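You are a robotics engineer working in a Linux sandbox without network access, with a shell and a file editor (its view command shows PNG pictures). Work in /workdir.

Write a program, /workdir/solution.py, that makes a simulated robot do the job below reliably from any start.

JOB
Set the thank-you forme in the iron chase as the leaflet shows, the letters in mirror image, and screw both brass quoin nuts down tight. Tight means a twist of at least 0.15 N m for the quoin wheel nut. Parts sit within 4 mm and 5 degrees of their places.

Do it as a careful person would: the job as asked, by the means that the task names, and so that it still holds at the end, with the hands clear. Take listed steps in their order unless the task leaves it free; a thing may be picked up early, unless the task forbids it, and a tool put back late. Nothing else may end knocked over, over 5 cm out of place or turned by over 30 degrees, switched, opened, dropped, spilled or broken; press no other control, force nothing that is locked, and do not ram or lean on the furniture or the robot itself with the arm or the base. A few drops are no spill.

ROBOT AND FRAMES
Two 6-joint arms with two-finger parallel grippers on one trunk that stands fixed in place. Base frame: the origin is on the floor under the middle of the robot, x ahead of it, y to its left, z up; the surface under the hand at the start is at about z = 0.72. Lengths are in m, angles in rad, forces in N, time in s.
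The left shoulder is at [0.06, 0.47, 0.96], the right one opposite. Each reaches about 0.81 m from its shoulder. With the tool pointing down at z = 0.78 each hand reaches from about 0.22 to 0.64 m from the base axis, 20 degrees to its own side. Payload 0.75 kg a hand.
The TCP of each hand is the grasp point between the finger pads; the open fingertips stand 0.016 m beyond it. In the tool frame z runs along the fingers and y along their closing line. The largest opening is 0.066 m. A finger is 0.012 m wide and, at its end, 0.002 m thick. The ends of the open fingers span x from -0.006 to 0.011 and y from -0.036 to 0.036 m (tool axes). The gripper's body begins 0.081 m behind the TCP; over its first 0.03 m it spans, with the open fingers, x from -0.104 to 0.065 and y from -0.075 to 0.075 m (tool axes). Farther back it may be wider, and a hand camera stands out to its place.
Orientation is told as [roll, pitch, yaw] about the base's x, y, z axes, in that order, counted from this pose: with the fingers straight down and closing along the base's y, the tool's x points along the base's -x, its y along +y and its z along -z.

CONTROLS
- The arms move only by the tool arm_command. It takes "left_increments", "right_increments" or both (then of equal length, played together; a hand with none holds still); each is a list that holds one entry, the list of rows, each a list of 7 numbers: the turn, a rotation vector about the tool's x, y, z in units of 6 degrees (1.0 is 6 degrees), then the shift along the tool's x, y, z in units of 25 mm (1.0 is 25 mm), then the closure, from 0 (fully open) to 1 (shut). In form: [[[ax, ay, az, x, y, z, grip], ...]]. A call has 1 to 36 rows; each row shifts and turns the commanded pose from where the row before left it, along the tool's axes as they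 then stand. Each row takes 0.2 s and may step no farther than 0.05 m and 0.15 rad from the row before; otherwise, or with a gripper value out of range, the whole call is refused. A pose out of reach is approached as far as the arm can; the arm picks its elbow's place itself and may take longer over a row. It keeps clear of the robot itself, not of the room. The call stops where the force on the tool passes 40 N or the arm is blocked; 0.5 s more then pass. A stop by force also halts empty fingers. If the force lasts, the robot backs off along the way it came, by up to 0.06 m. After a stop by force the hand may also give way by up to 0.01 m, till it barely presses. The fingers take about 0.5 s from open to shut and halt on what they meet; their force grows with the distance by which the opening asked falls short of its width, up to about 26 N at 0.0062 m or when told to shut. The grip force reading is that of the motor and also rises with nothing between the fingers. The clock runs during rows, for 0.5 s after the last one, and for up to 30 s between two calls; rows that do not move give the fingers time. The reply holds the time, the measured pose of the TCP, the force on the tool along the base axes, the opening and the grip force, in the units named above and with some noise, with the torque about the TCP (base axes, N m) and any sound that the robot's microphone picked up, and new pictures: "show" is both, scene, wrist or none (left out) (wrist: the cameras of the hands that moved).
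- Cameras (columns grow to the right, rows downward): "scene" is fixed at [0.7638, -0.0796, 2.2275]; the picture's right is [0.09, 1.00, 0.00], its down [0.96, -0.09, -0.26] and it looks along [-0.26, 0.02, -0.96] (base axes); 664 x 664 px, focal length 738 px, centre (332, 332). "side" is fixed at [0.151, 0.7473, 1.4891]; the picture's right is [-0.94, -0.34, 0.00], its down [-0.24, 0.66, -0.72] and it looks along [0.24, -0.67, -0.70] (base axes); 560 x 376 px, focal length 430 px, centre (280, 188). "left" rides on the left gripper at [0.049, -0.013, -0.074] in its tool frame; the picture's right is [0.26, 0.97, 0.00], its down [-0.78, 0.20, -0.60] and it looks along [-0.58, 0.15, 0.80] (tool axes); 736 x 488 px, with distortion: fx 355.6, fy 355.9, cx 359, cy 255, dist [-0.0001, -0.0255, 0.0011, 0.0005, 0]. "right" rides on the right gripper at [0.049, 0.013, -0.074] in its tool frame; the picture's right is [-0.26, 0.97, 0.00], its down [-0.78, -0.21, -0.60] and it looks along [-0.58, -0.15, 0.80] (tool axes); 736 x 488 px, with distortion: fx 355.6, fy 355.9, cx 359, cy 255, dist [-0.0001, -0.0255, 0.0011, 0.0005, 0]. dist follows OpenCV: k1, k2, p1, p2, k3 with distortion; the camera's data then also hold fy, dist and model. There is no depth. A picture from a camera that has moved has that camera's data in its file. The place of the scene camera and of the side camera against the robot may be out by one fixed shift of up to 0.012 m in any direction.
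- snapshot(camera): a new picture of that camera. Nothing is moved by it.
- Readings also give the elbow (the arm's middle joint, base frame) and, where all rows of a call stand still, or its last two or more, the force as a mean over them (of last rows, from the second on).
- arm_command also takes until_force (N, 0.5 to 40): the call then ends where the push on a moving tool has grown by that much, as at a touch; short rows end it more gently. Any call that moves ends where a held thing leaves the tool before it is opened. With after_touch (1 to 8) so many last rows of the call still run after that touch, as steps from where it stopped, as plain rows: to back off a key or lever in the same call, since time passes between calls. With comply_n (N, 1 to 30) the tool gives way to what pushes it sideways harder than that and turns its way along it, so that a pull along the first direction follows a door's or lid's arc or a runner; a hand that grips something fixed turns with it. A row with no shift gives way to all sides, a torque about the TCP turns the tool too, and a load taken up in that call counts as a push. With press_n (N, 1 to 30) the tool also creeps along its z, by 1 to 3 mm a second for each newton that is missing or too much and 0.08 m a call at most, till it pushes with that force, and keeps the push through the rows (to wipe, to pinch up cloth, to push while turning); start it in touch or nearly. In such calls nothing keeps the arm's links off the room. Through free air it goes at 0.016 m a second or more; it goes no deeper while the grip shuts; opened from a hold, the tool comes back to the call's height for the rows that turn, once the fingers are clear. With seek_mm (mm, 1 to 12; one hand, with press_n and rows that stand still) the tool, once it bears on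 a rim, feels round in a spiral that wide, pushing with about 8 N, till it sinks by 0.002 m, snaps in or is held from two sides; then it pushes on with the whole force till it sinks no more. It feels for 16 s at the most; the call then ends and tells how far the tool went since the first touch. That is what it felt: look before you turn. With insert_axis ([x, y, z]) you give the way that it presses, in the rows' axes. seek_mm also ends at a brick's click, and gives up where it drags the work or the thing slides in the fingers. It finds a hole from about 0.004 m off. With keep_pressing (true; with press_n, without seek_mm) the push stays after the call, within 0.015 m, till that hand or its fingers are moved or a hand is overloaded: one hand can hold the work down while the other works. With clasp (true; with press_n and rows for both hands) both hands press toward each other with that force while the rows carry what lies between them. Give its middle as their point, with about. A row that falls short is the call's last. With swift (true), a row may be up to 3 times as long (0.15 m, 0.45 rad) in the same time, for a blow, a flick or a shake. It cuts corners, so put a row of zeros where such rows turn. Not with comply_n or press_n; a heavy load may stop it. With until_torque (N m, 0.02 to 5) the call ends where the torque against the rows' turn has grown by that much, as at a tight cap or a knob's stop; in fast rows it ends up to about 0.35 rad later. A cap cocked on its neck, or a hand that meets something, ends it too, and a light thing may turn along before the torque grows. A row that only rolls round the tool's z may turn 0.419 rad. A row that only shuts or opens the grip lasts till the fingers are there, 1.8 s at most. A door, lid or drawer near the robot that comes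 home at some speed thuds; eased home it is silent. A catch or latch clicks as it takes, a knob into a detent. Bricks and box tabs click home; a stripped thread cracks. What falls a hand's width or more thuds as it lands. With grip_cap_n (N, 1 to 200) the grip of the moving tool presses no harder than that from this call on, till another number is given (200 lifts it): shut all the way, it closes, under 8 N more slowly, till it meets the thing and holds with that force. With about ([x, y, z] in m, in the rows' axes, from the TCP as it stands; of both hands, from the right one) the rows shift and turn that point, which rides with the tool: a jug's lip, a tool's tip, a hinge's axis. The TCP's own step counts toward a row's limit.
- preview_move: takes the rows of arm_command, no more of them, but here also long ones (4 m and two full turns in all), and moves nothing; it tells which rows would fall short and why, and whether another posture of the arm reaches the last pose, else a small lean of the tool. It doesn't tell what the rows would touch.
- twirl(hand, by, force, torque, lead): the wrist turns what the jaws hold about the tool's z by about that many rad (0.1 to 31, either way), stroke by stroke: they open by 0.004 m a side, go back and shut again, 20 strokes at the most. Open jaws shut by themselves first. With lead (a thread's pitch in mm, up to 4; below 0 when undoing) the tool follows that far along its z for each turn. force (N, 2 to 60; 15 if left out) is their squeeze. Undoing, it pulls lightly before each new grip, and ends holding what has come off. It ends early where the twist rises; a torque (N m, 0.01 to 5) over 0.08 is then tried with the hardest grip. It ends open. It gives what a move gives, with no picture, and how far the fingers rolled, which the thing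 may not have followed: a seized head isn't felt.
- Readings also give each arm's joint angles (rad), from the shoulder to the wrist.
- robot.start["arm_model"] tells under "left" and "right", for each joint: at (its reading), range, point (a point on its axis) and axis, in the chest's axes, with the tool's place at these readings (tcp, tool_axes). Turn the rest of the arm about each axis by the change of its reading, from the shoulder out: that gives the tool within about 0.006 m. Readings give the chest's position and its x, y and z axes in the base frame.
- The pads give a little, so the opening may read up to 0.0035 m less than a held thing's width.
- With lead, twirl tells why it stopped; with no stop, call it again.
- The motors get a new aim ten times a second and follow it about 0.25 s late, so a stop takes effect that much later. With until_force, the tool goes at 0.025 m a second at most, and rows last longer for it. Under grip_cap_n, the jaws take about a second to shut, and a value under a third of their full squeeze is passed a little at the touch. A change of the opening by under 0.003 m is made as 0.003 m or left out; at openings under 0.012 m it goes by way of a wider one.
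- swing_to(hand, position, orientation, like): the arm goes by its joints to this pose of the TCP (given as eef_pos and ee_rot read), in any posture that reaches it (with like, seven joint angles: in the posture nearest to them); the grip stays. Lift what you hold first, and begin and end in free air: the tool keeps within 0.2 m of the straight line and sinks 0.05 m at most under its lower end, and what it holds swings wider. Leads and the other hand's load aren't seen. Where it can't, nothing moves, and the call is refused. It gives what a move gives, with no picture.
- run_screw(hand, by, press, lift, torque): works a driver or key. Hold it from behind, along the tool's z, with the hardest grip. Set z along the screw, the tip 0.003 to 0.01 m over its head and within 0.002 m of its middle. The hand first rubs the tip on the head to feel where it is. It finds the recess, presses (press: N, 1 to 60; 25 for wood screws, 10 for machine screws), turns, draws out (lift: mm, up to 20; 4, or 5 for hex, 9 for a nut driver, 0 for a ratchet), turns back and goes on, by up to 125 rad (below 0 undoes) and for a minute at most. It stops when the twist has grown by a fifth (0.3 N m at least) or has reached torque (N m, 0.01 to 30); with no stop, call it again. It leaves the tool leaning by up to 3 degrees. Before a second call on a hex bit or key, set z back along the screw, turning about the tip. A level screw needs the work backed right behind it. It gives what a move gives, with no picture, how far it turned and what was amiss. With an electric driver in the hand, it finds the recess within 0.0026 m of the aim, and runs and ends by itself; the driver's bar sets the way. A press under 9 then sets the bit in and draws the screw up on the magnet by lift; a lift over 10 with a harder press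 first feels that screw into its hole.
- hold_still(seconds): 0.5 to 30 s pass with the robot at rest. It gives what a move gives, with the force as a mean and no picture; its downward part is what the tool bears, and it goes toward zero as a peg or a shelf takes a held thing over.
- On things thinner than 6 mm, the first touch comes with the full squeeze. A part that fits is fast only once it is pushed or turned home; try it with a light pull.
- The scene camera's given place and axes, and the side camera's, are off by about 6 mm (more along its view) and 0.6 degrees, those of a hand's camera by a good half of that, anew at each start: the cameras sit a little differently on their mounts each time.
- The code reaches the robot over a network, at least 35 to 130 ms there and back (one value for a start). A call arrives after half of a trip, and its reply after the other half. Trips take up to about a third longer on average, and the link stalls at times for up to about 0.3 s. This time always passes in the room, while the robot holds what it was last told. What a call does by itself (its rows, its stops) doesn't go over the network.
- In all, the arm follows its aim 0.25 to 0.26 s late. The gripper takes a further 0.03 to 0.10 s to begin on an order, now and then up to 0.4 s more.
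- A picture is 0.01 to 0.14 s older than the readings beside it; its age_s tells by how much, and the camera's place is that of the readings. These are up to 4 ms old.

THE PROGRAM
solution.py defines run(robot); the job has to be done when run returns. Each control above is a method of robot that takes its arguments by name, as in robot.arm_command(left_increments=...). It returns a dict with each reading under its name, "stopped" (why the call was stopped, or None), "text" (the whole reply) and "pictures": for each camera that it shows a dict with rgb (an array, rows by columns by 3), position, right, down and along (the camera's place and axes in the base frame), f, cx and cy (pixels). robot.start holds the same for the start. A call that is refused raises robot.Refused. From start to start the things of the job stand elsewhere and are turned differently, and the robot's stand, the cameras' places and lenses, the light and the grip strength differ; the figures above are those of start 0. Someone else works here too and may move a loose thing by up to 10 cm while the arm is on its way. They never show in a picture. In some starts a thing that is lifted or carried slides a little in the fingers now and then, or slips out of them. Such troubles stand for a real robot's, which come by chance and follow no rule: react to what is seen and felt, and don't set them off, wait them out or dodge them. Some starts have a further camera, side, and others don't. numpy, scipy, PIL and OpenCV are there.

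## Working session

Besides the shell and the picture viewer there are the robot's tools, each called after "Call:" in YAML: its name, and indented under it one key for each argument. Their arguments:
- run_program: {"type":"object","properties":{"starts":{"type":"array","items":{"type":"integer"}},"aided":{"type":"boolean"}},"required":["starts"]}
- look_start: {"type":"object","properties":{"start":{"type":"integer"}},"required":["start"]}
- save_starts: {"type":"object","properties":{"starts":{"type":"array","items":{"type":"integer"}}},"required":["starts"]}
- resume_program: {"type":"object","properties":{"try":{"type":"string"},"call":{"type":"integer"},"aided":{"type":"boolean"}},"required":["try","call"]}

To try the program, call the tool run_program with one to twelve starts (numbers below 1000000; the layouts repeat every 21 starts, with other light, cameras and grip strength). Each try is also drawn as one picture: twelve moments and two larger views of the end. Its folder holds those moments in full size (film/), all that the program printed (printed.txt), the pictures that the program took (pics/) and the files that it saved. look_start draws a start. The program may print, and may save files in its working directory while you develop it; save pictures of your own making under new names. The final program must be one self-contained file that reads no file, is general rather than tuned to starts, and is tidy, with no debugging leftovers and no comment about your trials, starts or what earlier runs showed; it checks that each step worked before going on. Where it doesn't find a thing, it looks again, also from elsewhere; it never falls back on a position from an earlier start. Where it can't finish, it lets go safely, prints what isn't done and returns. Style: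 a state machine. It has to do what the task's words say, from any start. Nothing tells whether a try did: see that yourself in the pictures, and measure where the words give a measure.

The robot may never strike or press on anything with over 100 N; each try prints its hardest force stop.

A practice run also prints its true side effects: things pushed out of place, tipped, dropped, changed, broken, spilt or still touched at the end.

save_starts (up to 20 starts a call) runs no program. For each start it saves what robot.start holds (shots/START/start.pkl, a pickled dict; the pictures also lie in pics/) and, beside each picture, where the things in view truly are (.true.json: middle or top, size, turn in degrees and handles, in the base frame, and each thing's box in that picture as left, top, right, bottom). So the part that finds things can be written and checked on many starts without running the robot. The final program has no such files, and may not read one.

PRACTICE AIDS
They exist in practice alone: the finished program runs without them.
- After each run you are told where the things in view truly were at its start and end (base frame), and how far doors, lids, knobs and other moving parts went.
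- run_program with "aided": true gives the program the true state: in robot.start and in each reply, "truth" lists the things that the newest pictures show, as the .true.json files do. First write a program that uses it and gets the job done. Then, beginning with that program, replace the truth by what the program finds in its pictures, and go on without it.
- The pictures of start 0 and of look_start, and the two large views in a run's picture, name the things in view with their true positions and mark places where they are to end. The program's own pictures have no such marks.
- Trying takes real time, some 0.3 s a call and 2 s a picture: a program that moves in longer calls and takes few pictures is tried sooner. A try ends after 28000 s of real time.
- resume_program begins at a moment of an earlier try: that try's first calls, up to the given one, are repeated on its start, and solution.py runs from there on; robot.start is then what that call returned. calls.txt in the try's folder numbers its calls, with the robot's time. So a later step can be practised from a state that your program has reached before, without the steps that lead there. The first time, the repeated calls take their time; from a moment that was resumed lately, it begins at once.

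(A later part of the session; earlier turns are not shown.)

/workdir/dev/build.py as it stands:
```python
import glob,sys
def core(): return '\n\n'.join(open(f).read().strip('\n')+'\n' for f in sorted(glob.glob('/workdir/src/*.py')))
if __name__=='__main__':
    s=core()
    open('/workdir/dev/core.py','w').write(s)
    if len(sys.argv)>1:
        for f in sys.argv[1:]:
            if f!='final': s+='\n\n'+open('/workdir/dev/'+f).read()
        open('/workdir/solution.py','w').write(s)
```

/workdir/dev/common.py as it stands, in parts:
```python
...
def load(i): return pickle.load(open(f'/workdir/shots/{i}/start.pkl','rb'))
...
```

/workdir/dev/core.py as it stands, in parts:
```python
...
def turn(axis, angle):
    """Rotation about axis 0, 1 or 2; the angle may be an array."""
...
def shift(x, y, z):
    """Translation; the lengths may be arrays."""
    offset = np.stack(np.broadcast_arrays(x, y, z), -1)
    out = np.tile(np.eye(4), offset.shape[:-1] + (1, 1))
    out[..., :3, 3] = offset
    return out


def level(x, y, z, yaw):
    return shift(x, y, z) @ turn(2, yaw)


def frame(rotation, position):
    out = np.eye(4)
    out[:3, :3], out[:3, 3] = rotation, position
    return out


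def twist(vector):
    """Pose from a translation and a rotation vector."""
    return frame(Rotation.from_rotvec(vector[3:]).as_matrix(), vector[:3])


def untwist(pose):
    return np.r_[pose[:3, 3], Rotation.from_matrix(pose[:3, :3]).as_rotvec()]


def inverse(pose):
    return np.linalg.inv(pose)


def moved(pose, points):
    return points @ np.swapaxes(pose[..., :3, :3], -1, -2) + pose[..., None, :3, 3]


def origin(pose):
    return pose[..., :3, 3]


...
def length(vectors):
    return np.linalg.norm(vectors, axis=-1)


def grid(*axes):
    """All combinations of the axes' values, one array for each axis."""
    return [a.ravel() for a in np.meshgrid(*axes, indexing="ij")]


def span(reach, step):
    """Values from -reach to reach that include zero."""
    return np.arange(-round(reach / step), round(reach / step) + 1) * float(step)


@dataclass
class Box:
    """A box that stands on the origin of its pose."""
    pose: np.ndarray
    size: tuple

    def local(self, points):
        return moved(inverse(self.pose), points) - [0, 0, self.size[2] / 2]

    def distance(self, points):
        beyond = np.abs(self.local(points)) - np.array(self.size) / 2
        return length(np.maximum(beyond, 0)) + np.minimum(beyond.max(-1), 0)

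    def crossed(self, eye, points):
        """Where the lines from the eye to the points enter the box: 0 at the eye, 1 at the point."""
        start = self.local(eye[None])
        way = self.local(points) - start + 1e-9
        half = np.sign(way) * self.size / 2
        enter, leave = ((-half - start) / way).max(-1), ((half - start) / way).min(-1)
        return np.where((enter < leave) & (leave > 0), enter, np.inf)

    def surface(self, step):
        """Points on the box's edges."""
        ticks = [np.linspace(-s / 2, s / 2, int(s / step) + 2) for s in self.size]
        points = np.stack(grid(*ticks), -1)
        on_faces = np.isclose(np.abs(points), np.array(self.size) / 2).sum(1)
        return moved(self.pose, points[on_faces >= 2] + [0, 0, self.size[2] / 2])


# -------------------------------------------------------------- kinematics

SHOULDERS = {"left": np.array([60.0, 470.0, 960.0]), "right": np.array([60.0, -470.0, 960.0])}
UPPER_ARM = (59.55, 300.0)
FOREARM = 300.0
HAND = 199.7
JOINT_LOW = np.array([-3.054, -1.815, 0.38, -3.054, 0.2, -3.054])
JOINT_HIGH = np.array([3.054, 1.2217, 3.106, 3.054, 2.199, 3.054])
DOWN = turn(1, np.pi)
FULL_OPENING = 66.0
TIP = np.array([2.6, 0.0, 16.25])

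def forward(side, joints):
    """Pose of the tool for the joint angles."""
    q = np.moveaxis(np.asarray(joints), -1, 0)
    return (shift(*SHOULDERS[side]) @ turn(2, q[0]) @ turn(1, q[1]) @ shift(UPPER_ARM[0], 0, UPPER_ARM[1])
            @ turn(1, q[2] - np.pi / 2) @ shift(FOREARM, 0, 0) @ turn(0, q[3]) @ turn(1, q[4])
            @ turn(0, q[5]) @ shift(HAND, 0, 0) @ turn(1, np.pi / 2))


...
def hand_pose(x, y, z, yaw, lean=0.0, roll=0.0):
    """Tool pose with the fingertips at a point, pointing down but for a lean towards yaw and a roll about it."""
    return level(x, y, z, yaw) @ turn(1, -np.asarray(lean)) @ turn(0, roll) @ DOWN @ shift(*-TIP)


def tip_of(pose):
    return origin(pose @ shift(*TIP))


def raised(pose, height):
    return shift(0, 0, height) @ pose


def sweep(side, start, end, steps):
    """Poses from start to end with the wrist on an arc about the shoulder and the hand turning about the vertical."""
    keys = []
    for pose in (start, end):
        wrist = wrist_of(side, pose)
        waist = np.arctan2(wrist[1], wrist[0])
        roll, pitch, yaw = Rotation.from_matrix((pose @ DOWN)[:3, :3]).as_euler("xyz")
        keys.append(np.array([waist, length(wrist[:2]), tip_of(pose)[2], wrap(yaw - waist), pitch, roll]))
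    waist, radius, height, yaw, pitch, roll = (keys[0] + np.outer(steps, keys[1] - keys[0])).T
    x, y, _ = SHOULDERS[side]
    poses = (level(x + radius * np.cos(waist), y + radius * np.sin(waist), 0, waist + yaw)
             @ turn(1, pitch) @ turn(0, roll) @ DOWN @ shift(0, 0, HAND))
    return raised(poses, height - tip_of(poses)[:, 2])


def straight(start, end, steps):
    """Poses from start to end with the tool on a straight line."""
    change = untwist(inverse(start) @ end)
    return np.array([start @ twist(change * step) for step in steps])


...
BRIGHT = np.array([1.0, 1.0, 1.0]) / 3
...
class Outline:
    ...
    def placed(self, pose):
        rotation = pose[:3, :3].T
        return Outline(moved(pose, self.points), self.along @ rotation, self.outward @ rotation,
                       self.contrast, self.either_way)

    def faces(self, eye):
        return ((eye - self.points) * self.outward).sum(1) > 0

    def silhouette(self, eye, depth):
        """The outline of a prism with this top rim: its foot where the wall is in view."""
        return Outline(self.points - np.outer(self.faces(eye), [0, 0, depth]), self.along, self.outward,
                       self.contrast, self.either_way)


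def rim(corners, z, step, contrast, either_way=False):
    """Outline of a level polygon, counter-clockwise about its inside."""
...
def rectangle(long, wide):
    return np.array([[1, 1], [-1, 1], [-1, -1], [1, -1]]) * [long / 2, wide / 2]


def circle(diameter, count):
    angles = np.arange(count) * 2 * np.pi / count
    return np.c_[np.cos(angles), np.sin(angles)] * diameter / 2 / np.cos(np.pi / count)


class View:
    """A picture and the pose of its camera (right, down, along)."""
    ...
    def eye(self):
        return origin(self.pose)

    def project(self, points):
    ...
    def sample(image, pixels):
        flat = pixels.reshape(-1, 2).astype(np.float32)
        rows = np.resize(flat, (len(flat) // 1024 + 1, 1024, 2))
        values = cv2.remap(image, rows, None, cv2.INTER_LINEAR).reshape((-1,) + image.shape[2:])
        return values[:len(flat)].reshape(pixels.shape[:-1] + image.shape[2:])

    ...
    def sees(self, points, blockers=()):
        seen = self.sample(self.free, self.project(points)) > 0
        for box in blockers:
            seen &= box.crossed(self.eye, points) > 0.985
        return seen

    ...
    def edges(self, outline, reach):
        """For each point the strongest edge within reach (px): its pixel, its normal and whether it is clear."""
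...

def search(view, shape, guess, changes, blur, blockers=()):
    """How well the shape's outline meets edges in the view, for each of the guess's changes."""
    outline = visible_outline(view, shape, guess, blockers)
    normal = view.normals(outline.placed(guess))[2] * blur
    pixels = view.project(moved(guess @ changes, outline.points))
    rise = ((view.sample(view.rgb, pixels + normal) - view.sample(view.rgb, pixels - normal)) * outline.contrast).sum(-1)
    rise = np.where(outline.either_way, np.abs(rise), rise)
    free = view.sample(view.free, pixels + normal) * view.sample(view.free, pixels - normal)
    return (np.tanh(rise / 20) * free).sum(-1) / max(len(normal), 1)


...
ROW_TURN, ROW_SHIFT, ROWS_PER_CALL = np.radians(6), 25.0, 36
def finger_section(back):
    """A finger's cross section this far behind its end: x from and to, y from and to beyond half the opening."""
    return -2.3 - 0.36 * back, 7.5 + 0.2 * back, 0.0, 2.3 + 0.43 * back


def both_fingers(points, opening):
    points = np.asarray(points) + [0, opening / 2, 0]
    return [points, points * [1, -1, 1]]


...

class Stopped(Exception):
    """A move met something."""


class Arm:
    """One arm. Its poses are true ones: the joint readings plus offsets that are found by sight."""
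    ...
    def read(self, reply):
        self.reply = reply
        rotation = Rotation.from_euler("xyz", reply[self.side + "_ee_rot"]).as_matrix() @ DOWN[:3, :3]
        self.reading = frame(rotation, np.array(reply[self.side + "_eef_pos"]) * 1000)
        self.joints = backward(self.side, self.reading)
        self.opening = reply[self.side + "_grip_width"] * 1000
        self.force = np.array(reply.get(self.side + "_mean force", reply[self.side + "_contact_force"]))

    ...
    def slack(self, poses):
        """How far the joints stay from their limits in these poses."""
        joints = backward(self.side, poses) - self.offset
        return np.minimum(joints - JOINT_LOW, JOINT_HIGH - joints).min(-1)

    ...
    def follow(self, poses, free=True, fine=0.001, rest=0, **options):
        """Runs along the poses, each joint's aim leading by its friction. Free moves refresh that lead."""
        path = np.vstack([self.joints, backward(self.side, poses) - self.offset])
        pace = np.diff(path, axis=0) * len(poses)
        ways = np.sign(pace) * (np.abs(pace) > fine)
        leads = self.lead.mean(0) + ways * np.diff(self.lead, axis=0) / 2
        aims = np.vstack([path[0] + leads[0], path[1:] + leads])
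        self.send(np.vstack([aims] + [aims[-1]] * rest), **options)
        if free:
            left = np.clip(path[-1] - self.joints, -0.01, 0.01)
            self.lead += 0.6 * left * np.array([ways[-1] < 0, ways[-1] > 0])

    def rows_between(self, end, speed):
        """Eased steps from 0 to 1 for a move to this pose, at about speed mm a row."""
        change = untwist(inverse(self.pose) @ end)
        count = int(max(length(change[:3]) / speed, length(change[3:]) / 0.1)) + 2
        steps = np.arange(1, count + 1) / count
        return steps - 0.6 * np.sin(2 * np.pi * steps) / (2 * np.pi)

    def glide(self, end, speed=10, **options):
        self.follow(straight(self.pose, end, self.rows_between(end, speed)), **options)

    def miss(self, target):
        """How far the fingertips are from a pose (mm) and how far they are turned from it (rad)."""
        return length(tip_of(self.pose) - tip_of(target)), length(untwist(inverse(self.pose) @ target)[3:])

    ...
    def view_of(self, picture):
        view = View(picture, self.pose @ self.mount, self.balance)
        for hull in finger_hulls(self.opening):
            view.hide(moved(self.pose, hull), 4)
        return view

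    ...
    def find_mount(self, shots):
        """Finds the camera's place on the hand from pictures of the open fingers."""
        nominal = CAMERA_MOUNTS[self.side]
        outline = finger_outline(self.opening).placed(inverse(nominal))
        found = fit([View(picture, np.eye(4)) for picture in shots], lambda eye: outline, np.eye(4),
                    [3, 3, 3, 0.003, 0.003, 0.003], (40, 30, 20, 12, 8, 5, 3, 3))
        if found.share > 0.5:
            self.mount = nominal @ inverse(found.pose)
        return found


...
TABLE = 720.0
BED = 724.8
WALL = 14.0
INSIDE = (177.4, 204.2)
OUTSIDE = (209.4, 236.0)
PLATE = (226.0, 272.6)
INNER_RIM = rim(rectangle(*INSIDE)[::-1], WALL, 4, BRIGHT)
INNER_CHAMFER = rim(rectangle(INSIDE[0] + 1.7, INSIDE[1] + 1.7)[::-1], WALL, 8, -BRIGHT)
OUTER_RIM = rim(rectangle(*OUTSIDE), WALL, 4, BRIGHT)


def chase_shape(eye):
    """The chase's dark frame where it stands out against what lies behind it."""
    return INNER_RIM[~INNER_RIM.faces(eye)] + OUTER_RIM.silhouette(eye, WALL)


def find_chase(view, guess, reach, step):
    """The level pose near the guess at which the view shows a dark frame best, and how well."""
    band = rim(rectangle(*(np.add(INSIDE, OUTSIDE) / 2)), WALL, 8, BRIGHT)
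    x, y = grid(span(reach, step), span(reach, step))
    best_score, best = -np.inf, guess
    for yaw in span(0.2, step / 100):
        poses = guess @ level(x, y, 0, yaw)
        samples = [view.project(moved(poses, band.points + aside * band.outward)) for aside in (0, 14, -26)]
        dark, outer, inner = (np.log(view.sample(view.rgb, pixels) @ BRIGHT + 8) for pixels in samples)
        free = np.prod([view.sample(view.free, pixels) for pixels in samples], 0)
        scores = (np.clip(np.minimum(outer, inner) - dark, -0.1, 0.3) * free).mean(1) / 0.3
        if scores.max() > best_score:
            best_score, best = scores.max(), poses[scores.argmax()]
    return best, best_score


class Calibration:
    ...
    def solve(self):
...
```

```bash
cd /workdir/src
python - <<'E'
s=open('30_sight.py').read()
a=s.index('@dataclass\nclass Fit'); b=s.index('def search(')
s=s[:a]+'''@dataclass
class Fit:
    values: np.ndarray
    doubt: np.ndarray
    matched: int
    share: float
    pose: np.ndarray


def visible_outline(view, shape, pose, blockers=()):
    outline = shape(moved(inverse(pose), view.eye[None])[0])
    return outline[view.sees(moved(pose, outline.points), blockers)]


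def fit(views, shape, poses_of, spread, reaches, start=None, blockers=()):
    """Finds the values for which the shape, at poses_of(values) in the views, lies on their edges.

    The values are taken to lie about spread from zero. Edges are sought within each of the reaches (px) in turn.
    """
    spread = np.maximum(spread, 1e-6)
    values = np.zeros(len(spread)) if start is None else start
    prior = np.diag(1 / spread ** 2)

    def misses(trial):
        return np.concatenate([((view.project(moved(pose, points)) - pixels) * normal).sum(1)
                               for pose, (view, points, pixels, normal) in zip(poses_of(trial), matches)])

    for reach in reaches:
        matches, expected = [], 0
        for view, pose in zip(views, poses_of(values)):
            outline = visible_outline(view, shape, pose, blockers)
            pixels, normal, clear = view.edges(outline.placed(pose), reach)
            matches.append((view, outline.points[clear], pixels[clear], normal[clear]))
            expected += len(clear)
        errors = misses(values)
        slopes = np.array([(misses(values + nudge) - errors) / nudge.sum() for nudge in np.diag(spread / 1000)]).T
        for scale in (reach, reach / 1.5, reach / 2, reach / 3):
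            weighted = slopes.T / (1 + (errors / scale) ** 2) ** 2
            information = weighted @ slopes + prior
            step = -np.linalg.solve(information, weighted @ errors + prior @ values)
            values, errors = values + step, errors + slopes @ step
    matched = int((np.abs(errors) < reaches[-1] / 3).sum())
    return Fit(values, np.sqrt(np.diag(np.linalg.inv(information))), matched, matched / max(expected, 1),
               poses_of(values)[0])


def fit_pose(views, shape, guess, spread, reaches=(8, 5, 3, 3), blockers=()):
    """Fits a pose that lies within about spread of the guess, along and about the guess's own axes."""
    return fit(views, shape, lambda values: [guess @ twist(values)] * len(views), np.array(spread, float), reaches,
               blockers=blockers)


'''+s[b:]
open('30_sight.py','w').write(s)
s=open('40_arm.py').read()
s=s.replace("found = fit([View(picture, np.eye(4)) for picture in shots], lambda eye: outline, np.eye(4),\n                    [3","found = fit_pose([View(picture, np.eye(4)) for picture in shots], lambda eye: outline, np.eye(4),\n                         [3")
s=s.replace("        view = View(picture, self.pose @ self.mount, self.balance)\n","        view = View(picture, self.pose @ self.mount, self.balance)\n        view.arm, view.joints = self, self.joints\n")
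open('40_arm.py','w').write(s)
s=open('50_chase.py').read()
s=s[:s.index('def find_chase')]+'''def frame_scores(view, poses):
    """How much the view looks like a dark frame at each of these poses, from 0 to 1."""
    samples = [view.project(moved(poses, FRAME_BAND.points + aside * FRAME_BAND.outward)) for aside in (0, 14, -22)]
    dark, outer, inner = (np.log(view.sample(view.rgb, pixels) @ BRIGHT + 8) for pixels in samples)
    free = np.prod([view.sample(view.free, pixels) for pixels in samples], 0)
    return (np.clip(np.minimum(outer, inner) - dark, -0.1, 0.3) * free).mean(1) / 0.3


def find_chase(view):
    """The chase's rough pose from a view of the whole table, and how sure that is."""
    x, y = grid(500 + span(220, 5), span(300, 5))
    found = [(level(x, y, BED, yaw), frame_scores(view, level(x, y, BED, yaw))) for yaw in span(0.3, 0.06)]
    poses, scores = max(found, key=lambda pair: pair[1].max())
    return poses[scores.argmax()], scores.max()


class Calibration:
    """Finds the chase's pose and the arms' joint offsets from the hands' views of the chase."""
    CHASE_SPREAD = [15, 15, 0.02]
    OFFSET_SPREAD = [0.006, 0.007, 0.008, 0.035, 0.035, 0.035]

    def __init__(self, rough):
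        self.rough = rough
        self.spread = np.array(self.CHASE_SPREAD + 2 * self.OFFSET_SPREAD)
        self.values = np.zeros(len(self.spread))
        self.views = []

    def chase_at(self, values):
        return self.rough @ level(values[..., 0], values[..., 1], 0, values[..., 2])

    @staticmethod
    def columns(arm):
        return slice(3, 9) if arm.side == "left" else slice(9, 15)

    def seen_at(self, view, values):
        """Where the chase would show in a view that was taken with other offsets."""
        camera = forward(view.arm.side, view.joints + values[..., self.columns(view.arm)]) @ view.arm.mount
        return view.pose @ inverse(camera) @ self.chase_at(values)

    def guess(self, views, random):
        """A rough answer for one arm, by breeding the best of many random ones."""
        columns = np.r_[0:3, self.columns(views[0].arm)]
        mean, spread = self.values[columns], self.spread[columns] * ([0.3 if self.views else 1] * 3 + [1] * 6)
        scatter = np.diag(spread ** 2)
        for count in (3000, 1000, 1000, 600, 600, 600):
            trials = np.tile(self.values, (count, 1))
            trials[:, columns] = random.multivariate_normal(mean, scatter, count)
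            scores = sum(frame_scores(view, self.seen_at(view, trials)) for view in views)
            scores -= 0.01 * (((trials - self.values)[:, columns] / spread) ** 2).sum(1)
            best = trials[np.argsort(scores)[-40:]]
            mean, scatter = best[:, columns].mean(0), 1.5 * np.cov(best[:, columns].T)
        return best.mean(0)

    def add(self, views, seed=0):
        """Takes in one arm's views and says whether they agree with the chase's shape."""
        views, start = self.views + views, self.guess(views, np.random.default_rng(seed))
        found = fit(views, chase_shape, lambda values: [self.seen_at(view, values) for view in views],
                    self.spread / 3, (20, 14, 10, 7, 5, 4, 4), start)
        self.found = found
        if found.share < 0.65 or found.matched < 40 * len(views):
            return False
        self.views, self.values = views, found.values
        for view in views:
            view.arm.offset = self.values[self.columns(view.arm)]
        return True
'''
s=s.replace("OUTER_RIM = rim(","FRAME_BAND = rim(rectangle(*(np.add(INSIDE, OUTSIDE) / 2)), WALL, 10, BRIGHT)\nOUTER_RIM = rim(")
open('50_chase.py','w').write(s)
E
cd ../dev; python build.py; cat > t10.py <<'E'
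from core import *
from common import load,save
import time,pickle,sys
np.set_printoptions(precision=1,suppress=True,linewidth=200)
class R: pass
log=pickle.load(open(f'../runs/{sys.argv[1]}/log.pkl','rb')); d0=log[0]; r=R(); r.start=d0
T,s=find_chase(View(d0['pictures']['scene']))
for trial in range(6):
    A={s:Arm(r,s) for s in SHOULDERS}
    for s,a in A.items(): a.find_mount([d0['pictures'][s]])
    C=Calibration(T); V={s:[] for s in A}
    for d in log[1:]:
        if d['tag']!='view': continue
        a=A[d['side']]; a.read(d); V[a.side].append(a.view_of(d['pictures'][a.side]))
    rs=np.random.default_rng(trial)
    for s in A:
        t=time.time(); ok=C.add([V[s][i] for i in rs.permutation(22)[:22 if trial==0 else 6]]); f=C.found
        print(s,ok,round(time.time()-t,1),round(f.share,2),f.matched,origin(C.chase_at(f.values)),f.values[2:]*1000)
E
python t10.py 004_start0 > ../tmp/o1 & python t10.py 004_start1 | tail -30; wait; cat ../tmp/o1
```

```text
left True 5.3 0.8 2190 [483.3 -75.9 724.8] [ -0.3  -1.5   8.1  -5.8  -0.5 -13.6 -53.5   0.    0.    0.    0.    0.    0. ]
right False 5.6 0.61 3122 [482.5 -76.5 724.8] [ -1.9  -3.    8.1  -5.8  -0.5 -13.6 -53.4   3.7 -24.5  29.5 -18.  -33.7  34.3]
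left False 1.4 0.59 449 [486.  -80.3 724.8] [-25.7   0.8  -3.5   0.9  -2.2 -33.5 -19.8   0.    0.    0.    0.    0.    0. ]
right False 1.3 0.47 291 [498.9 -65.1 724.8] [ -3.    0.    0.    0.    0.    0.    0.    1.8   5.   -4.1 -40.2 -64.6  18.5]
left True 1.3 0.89 752 [483.  -75.6 724.8] [ -3.3  -1.2   7.8  -7.1  -1.4  -9.7 -50.4   0.    0.    0.    0.    0.    0. ]
right True 1.5 0.9 1372 [481.4 -76.8 724.8] [ -5.7  -4.1   7.8  -7.1  -1.5  -9.6 -50.6  -4.6   6.4  -3.1  -4.7   2.5  35.3]
left True 1.4 0.8 622 [482.5 -75.3 724.8] [ -0.8  -1.4   6.7  -3.9  -0.6 -11.3 -53.6   0.    0.    0.    0.    0.    0. ]
right False 1.8 0.59 866 [486.5 -72.2 724.8] [  6.3   5.8   6.8  -4.3  -0.5 -11.2 -53.8   6.5 -19.1  20.6 -21.1 -41.6  25.3]
left True 1.4 0.81 633 [483.  -75.4 724.8] [ -0.7  -1.5   4.1   2.   -0.  -17.2 -51.4   0.    0.    0.    0.    0.    0. ]
right False 1.5 0.59 900 [486.2 -72.7 724.8] [  3.6   4.3   4.1   1.9   0.6 -16.5 -50.9   0.8 -12.8   5.9 -12.  -28.2  28.5]
left False 1.3 0.44 318 [493.3 -83.8 724.8] [ 16.5  -3.4  -0.3  -2.5  16.5 -50.4 -80.6   0.    0.    0.    0.    0.    0. ]
right False 1.3 0.46 302 [480.1 -91.2 724.8] [-14.4   0.    0.    0.    0.    0.    0.    3.3 -15.4   2.6 -28.5  29.6  50. ]
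left False 5.3 0.38 1096 [489.7 -82.2 724.8] [  7.3   1.4  -0.6  -4.    0.5 -39.4 -45.2   0.    0.    0.    0.    0.    0. ]
right True 6.3 0.96 2073 [487.9 -77.3 724.8] [ -4.6   0.    0.    0.    0.    0.    0.    0.5   2.2   1.1 -16.1 -38.4  31.1]
left True 1.4 0.85 638 [480.6 -76.6 724.8] [ -9.5   3.3   3.6  -0.7 -16.3 -11.2 -25.6   0.    0.    0.    0.    0.    0. ]
right False 1.6 0.61 803 [489.5 -69.2 724.8] [  6.   19.9   2.4   1.2 -15.6 -11.3 -25.3  -1.  -10.4  -4.6 -23.1 -32.   39.8]
left True 1.5 0.86 746 [480.7 -76.2 724.8] [ -9.    3.2   3.2  -1.5 -15.3  -7.9 -26.9   0.    0.    0.    0.    0.    0. ]
right True 2.3 0.73 1082 [480.8 -76.2 724.8] [ -8.4   3.2   3.5  -2.  -15.3  -7.8 -27.4  -0.5   6.5 -10.4   1.8 -20.9  10. ]
left True 1.9 0.75 594 [479.7 -76.7 724.8] [ -5.3   3.    2.8  -0.9 -19.1  -7.1 -28.7   0.    0.    0.    0.    0.    0. ]
right False 1.6 0.58 809 [481.7 -74.4 724.8] [ -0.9   7.3   1.4   1.4 -18.8  -7.2 -28.9 -16.9  -5.9  -7.3  43.2 -18.5 -35.8]
left True 1.6 0.84 686 [480.3 -75.3 724.8] [ -8.7   3.2  -3.2  12.4 -13.6 -16.3 -25.4   0.    0.    0.    0.    0.    0. ]
right False 1.7 0.58 864 [482.2 -73.4 724.8] [ -3.8   7.2  -4.   13.6 -13.8 -16.2 -25.9 -17.   -1.   -6.1  35.6 -29.2 -51.8]
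left False 1.6 0.38 279 [487.5 -87.3 724.8] [ 29.4  -0.   -1.9   2.8  -3.8 -56.5 -56.4   0.    0.    0.    0.    0.    0. ]
right True 1.7 1.0 586 [487.5 -77.  724.8] [ -2.    0.    0.    0.    0.    0.    0.    0.2   3.7  -1.8 -14.  -36.6  27.4]
```

```bash
cd /workdir/dev; cat > viz.py <<'E'
import numpy as np, cv2
def save(name,rgb): cv2.imwrite('/workdir/tmp/'+name+'.png',np.ascontiguousarray(np.clip(rgb,0,255).astype(np.uint8)[...,::-1]))
def dots(im,uv,c=(255,0,0),s=1,r=1):
    for u in np.reshape(uv,(-1,2)):
        if abs(u).max()<5000: cv2.circle(im,(int(((u[0]+.5)*s-.5)*16),int(((u[1]+.5)*s-.5)*16)),int(r*16),c,-1,cv2.LINE_AA,4)
    return im
def pic(v,s=1,gain=1.3):
    im=np.clip(v.rgb*gain,0,255).astype(np.uint8)
    c,_=cv2.findContours(v.free,cv2.RETR_LIST,cv2.CHAIN_APPROX_SIMPLE); cv2.drawContours(im,c,-1,(0,0,255),1)
    return cv2.resize(im,None,fx=s,fy=s,interpolation=cv2.INTER_CUBIC) if s!=1 else im
def sheet(ims,n):
    h=max(i.shape[0] for i in ims); w=max(i.shape[1] for i in ims)
    ims=[np.pad(i,((0,h-i.shape[0]),(0,w-i.shape[1]),(0,0))) for i in ims]
    ims=list(ims)+[ims[0]*0]*(-len(ims)%n)
    return np.vstack([np.hstack(ims[i:i+n]) for i in range(0,len(ims),n)])
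E
cat > t10.py <<'E'
from core import *
from viz import *
import time,pickle,sys
np.set_printoptions(precision=1,suppress=True,linewidth=200)
class R: pass
log=pickle.load(open(f'../runs/{sys.argv[1]}/log.pkl','rb')); d0=log[0]; r=R(); r.start=d0
T,s=find_chase(View(d0['pictures']['scene']))
A={s:Arm(r,s) for s in SHOULDERS}
for s,a in A.items(): a.find_mount([d0['pictures'][s]])
C=Calibration(T); V={s:[] for s in A}
for d in log[1:]:
    if d['tag']!='view': continue
    a=A[d['side']]; a.read(d); V[a.side].append(a.view_of(d['pictures'][a.side]))
C.add(V['left']); ims=[]
for v in V['left'][::4]:
    P=C.seen_at(v,C.values); o=visible_outline(v,chase_shape,P).placed(P); uv,n,cl=v.edges(o,4); e=((uv-v.project(o.points))*n).sum(1); im=pic(v); g=cl&(abs(e)<1.33)
    dots(im,v.project(o.points)[g],(0,255,0)); dots(im,v.project(o.points)[~g]); ims.append(im)
save('a',sheet(ims,2))
E
python t10.py 004_start1
```

```text
(no output)
```

View /workdir/tmp/a.png

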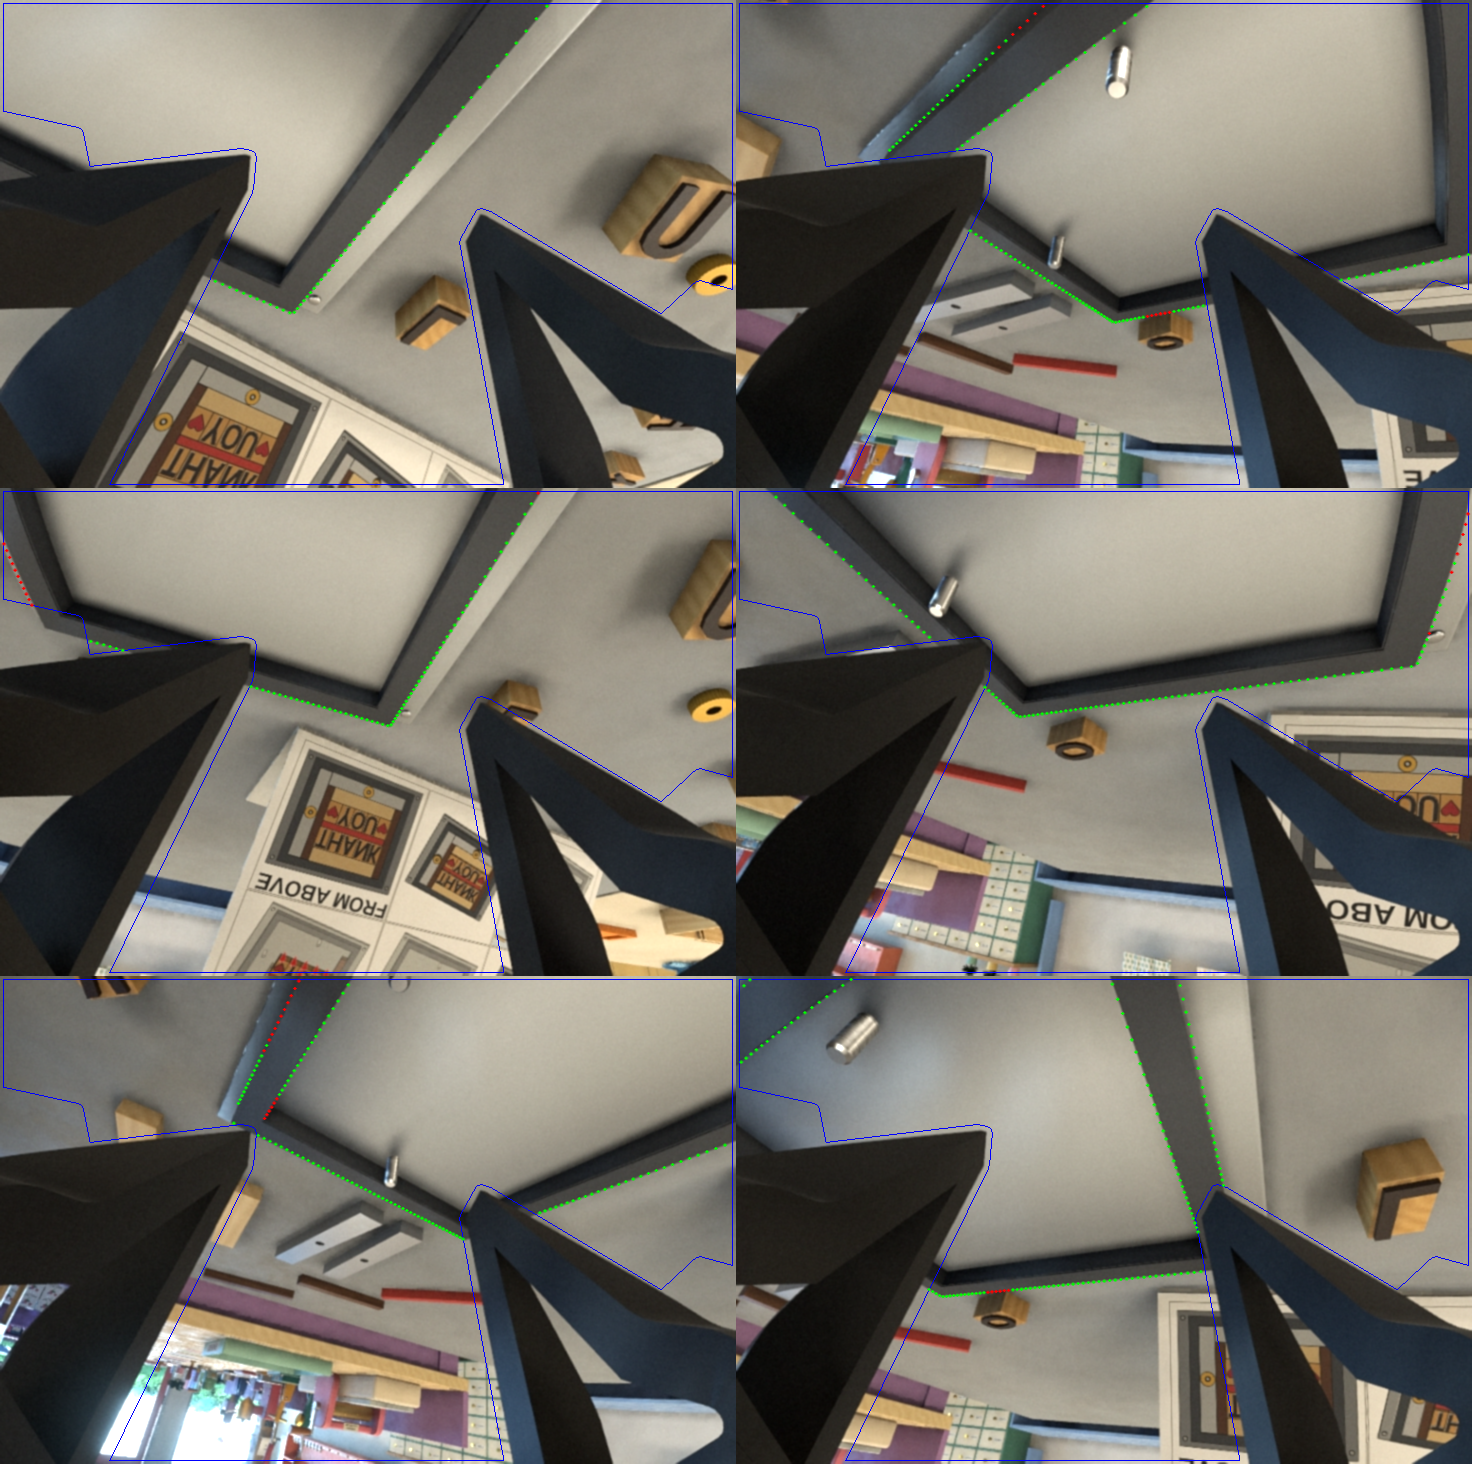

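```bash
cd /workdir/src
python - <<'E'
s=open('50_chase.py').read()
s=s.replace('''    return INNER_RIM[~INNER_RIM.faces(eye)] + OUTER_RIM.silhouette(eye, WALL)''','''    return FRAME_RIMS[~FRAME_RIMS.faces(eye)]''')
a=s.index('INNER_RIM ='); b=s.index('def chase_shape')
s=s[:a]+'''FRAME_RIMS = rim(rectangle(*INSIDE)[::-1], WALL, 4, BRIGHT) + rim(rectangle(*OUTSIDE), WALL, 4, BRIGHT)
FRAME_BAND = rim(rectangle(*(np.add(INSIDE, OUTSIDE) / 2)), WALL, 10, BRIGHT)
STUDS = ((-75.0, 13.0), (0.0, -88.0))
STUD = (8.0, 8.0, 24.0)


'''+s[b:]
open('50_chase.py','w').write(s)
s=open('20_kinematics.py').read()
s=s.replace('def sweep(side, start, end, steps):','def sweep(side, start, end, steps, bulge=0.0):').replace('''    x, y, _ = SHOULDERS[side]
''','''    x, y, _ = SHOULDERS[side]
    radius += bulge * np.sin(np.pi * steps)
''')
open('20_kinematics.py','w').write(s)
s=open('40_arm.py').read()
s=s.replace('''class Stopped(''','''def finger_points(opening, backs=(0, 2, 4, 6.5, 9, 12, 15, 18, 22, 27, 35, 45)):
    """Points on both fingers, in the tool's frame."""
    points = []
    for back in backs:
        x0, x1, y0, y1 = finger_section(back)
        points += [(x, y, TIP[2] - back) for x in np.linspace(x0, x1, 4) for y in (y0, y1)]
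        points += [(x, y1 / 2, TIP[2] - back) for x in (x0, x1)]
    return np.concatenate(both_fingers(points, opening))


BODY_POINTS = np.concatenate([Box(shift(-19.5, 0, -111), (169, 150, 30)).surface(25),
                              Box(shift(49, 0, -90), (44, 70, 22)).surface(25),
                              Box(shift(0, 0, -60), (60, 120, 22)).surface(30),
                              Box(shift(0, 0, -220), (90, 90, 100)).surface(50)])


def eased(start, end, speed):
    """Steps from 0 to 1 for a move between two poses at about speed mm a row, slow at both ends."""
    change = untwist(inverse(start) @ end)
    count = int(max(length(change[:3]) / speed, length(change[3:]) / 0.11)) + 2
    steps = np.arange(1, count + 1) / count
    return steps - 0.5 * np.sin(2 * np.pi * steps) / (2 * np.pi)


class Stopped(''')
a=s.index('    def rows_between'); b=s.index('    def miss(')
s=s[:a]+'''    def glide(self, end, speed=10, **options):
        self.follow(straight(self.pose, end, eased(self.pose, end, speed)), **options)

'''+s[b:]
s=s.replace('''        pace = np.diff(path, axis=0) * len(poses)
''','''        pace = np.diff(path, axis=0) * min(len(poses), 8)
''')
open('40_arm.py','w').write(s)
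E
cat > 70_room.py <<'E'
# ------------------------------------------------- the room and ways through it

TABLE_TOP = Box(shift(500, 0, TABLE - 50), (2000, 2000, 50))
STAND = [Box(shift(-20, 0, TABLE), (400, 1400, 82))] + [Box(shift(x, y, TABLE), (150, 150, 300))
                                                       for x, y, _ in SHOULDERS.values()]
LEAFLET_LEAN = np.radians(30)
JOINT_MARGIN = 0.035


def leaflet_box(x, y, yaw, width):
    return Box(level(x, y, TABLE, yaw) @ turn(1, LEAFLET_LEAN) @ shift(50, 0, 0), (100, width, 330))


def clearance(points, boxes):
    """The least distance of each set of points (last but one axis) from the boxes."""
    least = np.full(points.shape[:-2], 100.0)
    low, high = points.reshape(-1, 3).min(0), points.reshape(-1, 3).max(0)
    for box in boxes:
        if box.distance(((low + high) / 2)[None])[0] < length(high - low) / 2 + 30:
            least = np.minimum(least, box.distance(points).min(-1))
    return least


class Room:
    """What is known to stand on the table."""

    def __init__(self):
        self.chase = None
        self.leaflet = leaflet_box(560, 0, 0, 1600)
        self.things = []

    def chase_boxes(self):
        thick = (OUTSIDE[0] - INSIDE[0]) / 2
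        x, y = (np.array(INSIDE) + thick) / 2
        boxes = [Box(self.chase @ shift(side * x, 0, 0), (thick, OUTSIDE[1], WALL)) for side in (1, -1)]
        boxes += [Box(self.chase @ shift(0, side * y, 0), (OUTSIDE[0], thick, WALL)) for side in (1, -1)]
        return boxes + [Box(self.chase @ shift(*stud, 0), STUD) for stud in STUDS]

    def bed(self):
        return Box(raised(self.chase, TABLE - BED), (*PLATE, BED - TABLE))

    def obstacles(self, *left_out):
        fixed = STAND + [self.leaflet] + ([] if self.chase is None else self.chase_boxes())
        return fixed + [thing.box for thing in self.things if thing not in left_out]

    def route(self, arm, end, load=None):
        """The lowest clear way to a pose: up, across and down. A load is a thing with its pose in the hand."""
        points = np.concatenate([finger_points(arm.opening, (0, 15, 35)), BODY_POINTS])
        boxes = self.obstacles(load and load[0])
        if load:
            points = np.concatenate([points, Box(load[1], load[0].box.size).surface(15)])
        start, best = arm.pose, None
        heights = tip_of(start)[2], tip_of(end)[2]
        for rise, bulge in sorted(itertools.product(range(0, 260, 12), (0, -50, 50, -120)), key=lambda o: o[0] + abs(o[1]) / 2):
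            first, last = (raised(pose, max(0, min(heights) + rise - z)) for pose, z in zip((start, end), heights))
            across = sweep(arm.side, first, last, np.linspace(0, 1, 40), bulge)
            if arm.slack(across)[1:-1].min() < min(0.01, arm.slack(start)):
                continue
            room = clearance(moved(across, points), boxes + [TABLE_TOP])
            wanted = np.minimum(14, 4 + 0.3 * np.minimum(*(length(origin(across - pose)) for pose in (start, end))))
            if best is None or (room - wanted).min() > best[0]:
                best = (room - wanted).min(), first, last, bulge
            if best[0] >= 0:
                break
        if best is None:
            raise Stopped("no way to the pose")
        _, first, last, bulge = best
        legs = [sweep(arm.side, first, last, eased(first, last, 28), bulge)]
        if origin(first - start)[2] > 1:
            legs.insert(0, straight(start, first, eased(start, first, 20)))
        if origin(last - end)[2] > 1:
            legs.append(straight(last, end, eased(last, end, 20)))
        return np.concatenate(legs)

    def viewpoint(self, arm, target, distance, facing=0.0, freedom=0.5, slant=0.0):
        """A pose from which the arm's camera has the target in clear view, as steeply as may be.

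        The hand faces about so far round from straight away from its shoulder.
        """
        away = np.arctan2(*(target - SHOULDERS[arm.side])[1::-1])
        yaw, lean, roll, far = grid(span(freedom, 0.25), span(0.9, 0.1), span(0.6, 0.15), [1.0, 1.2, 1.5])
        poses = hand_pose(0, 0, 0, away + facing + yaw, lean, roll)
        camera = poses @ arm.mount
        ray = camera[:, :3, :3] @ [0, -0.34, 0.94]
        poses[:, :3, 3] += target - ray * (distance * far)[:, None] - origin(camera)
        cost = (np.arccos(-ray[:, 2]) - slant) ** 2 + 0.05 * yaw ** 2 + 0.3 * roll ** 2 + 0.5 * (far - 1)
        order = [i for i in np.argsort(np.where(arm.slack(poses) > 0.08, cost, np.inf))[:200] if arm.slack(poses[i]) > 0.08]
        points = np.concatenate([finger_points(FULL_OPENING, (0, 35)), BODY_POINTS])
        for i in order:
            placed = moved(poses[i], points)
            if placed[:, 2].min() > TABLE + 60 and clearance(placed, self.obstacles()) > 25:
                return poses[i]
        return None
E
cd ../dev; cat > hook.py <<'E'
import pickle, time, traceback
np.set_printoptions(precision=1, suppress=True, linewidth=200)


class Recorder:
    """Development aid: keeps every reply so that a try can be replayed."""
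    def __init__(self, robot):
        self.robot, self.start, self.Refused = robot, robot.start, robot.Refused
        self.file = open('calls.pkl', 'wb'); self.n = 0
        self.keep('start', {}, robot.start)
    def keep(self, name, args, reply):
        r = dict(reply) if isinstance(reply, dict) else reply
        if isinstance(r, dict) and r.get('pictures'):
            r['pictures'] = {k: dict(p, rgb=cv2.imencode('.png', p['rgb'])[1]) for k, p in r['pictures'].items()}
        pickle.dump((name, args, r), self.file); self.file.flush()
    def __getattr__(self, name):
        def call(**args):
            self.n += 1
            try: reply = getattr(self.robot, name)(**args)
            except self.Refused as e:
                self.keep(name, args, str(e)); raise
            self.keep(name, args, reply)
            return reply
        return call
E
cat > exp1.py <<'E'
def run(robot):
    robot = Recorder(robot); log = []
    try: explore(robot, log)
    except Exception: traceback.print_exc()
    pickle.dump(log, open('tags.pkl', 'wb'))


def explore(robot, log):
    room = Room(); A = {s: Arm(robot, s) for s in SHOULDERS}
    def go(a, T): a.follow(room.route(a, T))
    def park(a): go(a, hand_pose(340, SHOULDERS[a.side][1] * 1.1, 930, 0))
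    def look(a, tag):
        v = a.look(); log.append((robot.n, a.side, tag)); return v
    for a in A.values():
        a.find_mount([robot.start['pictures'][a.side]]); a.asked_opening = 0; park(a)
    r = robot.snapshot(camera='scene'); log.append((robot.n, 'scene', 'scene'))
    rough, score = find_chase(View(r['pictures']['scene'])); room.chase = rough
    room.leaflet = leaflet_box(origin(rough)[0] + 105, 0, 0, 1600)
    C = Calibration(rough)
    for a in A.values():
        views = []
        for facing, dist in ((0, 300), (1.2, 300), (-1.2, 300), (-2.2, 230), (-.6, 200), (.6, 200), (2.2, 230)):
            T = room.viewpoint(a, origin(rough), dist, facing, 0.25)
            if T is None: print('no view', facing); continue
            go(a, T); views.append(look(a, 'chase'))
        ok = C.add(views); print(a.side, ok, round(C.found.share, 2), C.found.matched, origin(C.chase_at(C.found.values)), C.found.values[2:] * 1000)
        sg = 1 if a.side == 'left' else -1
        for rad, az in ((560, -1.1), (580, -.55), (560, 0), (420, .4), (280, 0), (300, -.6), (380, -1.1)):
            T = room.viewpoint(a, np.r_[SHOULDERS[a.side][:2] + rad * np.array([np.cos(az), sg * np.sin(az)]), TABLE], 290)
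            if T is None: print('no view', rad, az); continue
            go(a, T); look(a, 'survey')
        park(a)
    room.chase = C.chase_at(C.values)
    items = {(t['name'], tuple(t['centre'])) for t in r['truth']}
    rs = np.random.default_rng(1)
    for a in A.values():
        a.asked_opening = 66
        for name, c in sorted(items, key=lambda i: i[1][1]):
            c = np.array(c) * 1000
            if (c[1] > 0) != (a.side == 'left'): continue
            T = room.viewpoint(a, c, 150, rs.uniform(-1.5, 1.5))
            if T is None: print('no view', name); continue
            go(a, T); E = []
            for k in range(5):
                E.append(a.miss(T)[0]); a.follow(T[None])
            look(a, name); print(a.side[0], np.array(E + [a.miss(T)[0]]), end=' ')
        print(a.lead * 1000); park(a)
E
python build.py hook.py exp1.py; cat > fake.py <<'E'
from core import *
import core, pickle
def calls(run):
    out=[]
    with open(f'/workdir/runs/{run}/calls.pkl','rb') as f:
        while True:
            try: out.append(pickle.load(f))
            except (EOFError,pickle.UnpicklingError): return out
def unpack(r):
    if isinstance(r,dict) and r.get('pictures'):
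        r=dict(r); r['pictures']={k:dict(p,rgb=cv2.imdecode(p['rgb'],1)) for k,p in r['pictures'].items()}
    return r
class Ideal:
    class Refused(Exception): pass
    def __init__(s,start):
        s.start=start; s.r=dict(start); s.T={k:Arm(s,k).reading for k in SHOULDERS}; s.t=0
    def snapshot(s,camera): return s.r
    def arm_command(s,**k):
        for side in SHOULDERS:
            for row in k.get(side+'_increments',[[]])[0]:
                assert length(np.array(row[:3]))*ROW_TURN<.15 and length(np.array(row[3:6]))*25<50
                s.T[side]=s.T[side]@twist(np.r_[np.array(row[3:6])*25,np.array(row[:3])*ROW_TURN]); s.r[side+'_grip_width']=.066*(1-row[6]); s.t+=.2
            s.r[side+'_eef_pos']=origin(s.T[side])/1000; s.r[side+'_ee_rot']=Rotation.from_matrix((s.T[side]@DOWN)[:3,:3]).as_euler('xyz')
        s.r['stopped']=None; s.t+=.5
        return dict(s.r)
E
cat > t10.py <<'E'
import sys,os; sys.path.insert(0,'/workdir'); from fake import Ideal; from common import load; import solution, json
os.chdir('/workdir/tmp'); d=load(3); d['truth']=[dict(name='x',centre=[.4,.3,.73]),dict(name='y',centre=[.6,-.4,.73])]; r=Ideal(d); solution.run(r); print(r.t)
E
time python t10.py
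```

```text
left False 0.12 68 [466.1 133.9 724.8] [ 5.3  0.1 -1.2  1.9 40.6 18.9 28.3  0.   0.   0.   0.   0.   0. ]
right False 0.08 56 [473.4 121.4 724.8] [ -1.9   0.    0.    0.    0.    0.    0.    1.7   2.7   0.5   4.9 -37.7   0.5]
l [0. 0. 0. 0. 0. 0.] [[-0.  -0.  -0.  -0.  -0.  -0. ]
 [ 0.   0.   0.   0.1  0.   0. ]]
no view y
[[-0. -0. -0. -0. -0. -0.]
 [ 0.  0.  0.  0.  0.  0.]]
161.39999999999975
real	0m11.929s
user	0m11.982s
sys	0m0.536s
```

```bash
cd /workdir/dev; sed -i 's/leaflet_box(origin(rough)\[0\] + 105, 0, 0, 1600)/leaflet_box(origin(rough)[0] + 105, 300, 0, 1000)/' exp1.py; python build.py hook.py exp1.py
```

```text
(no output)
```

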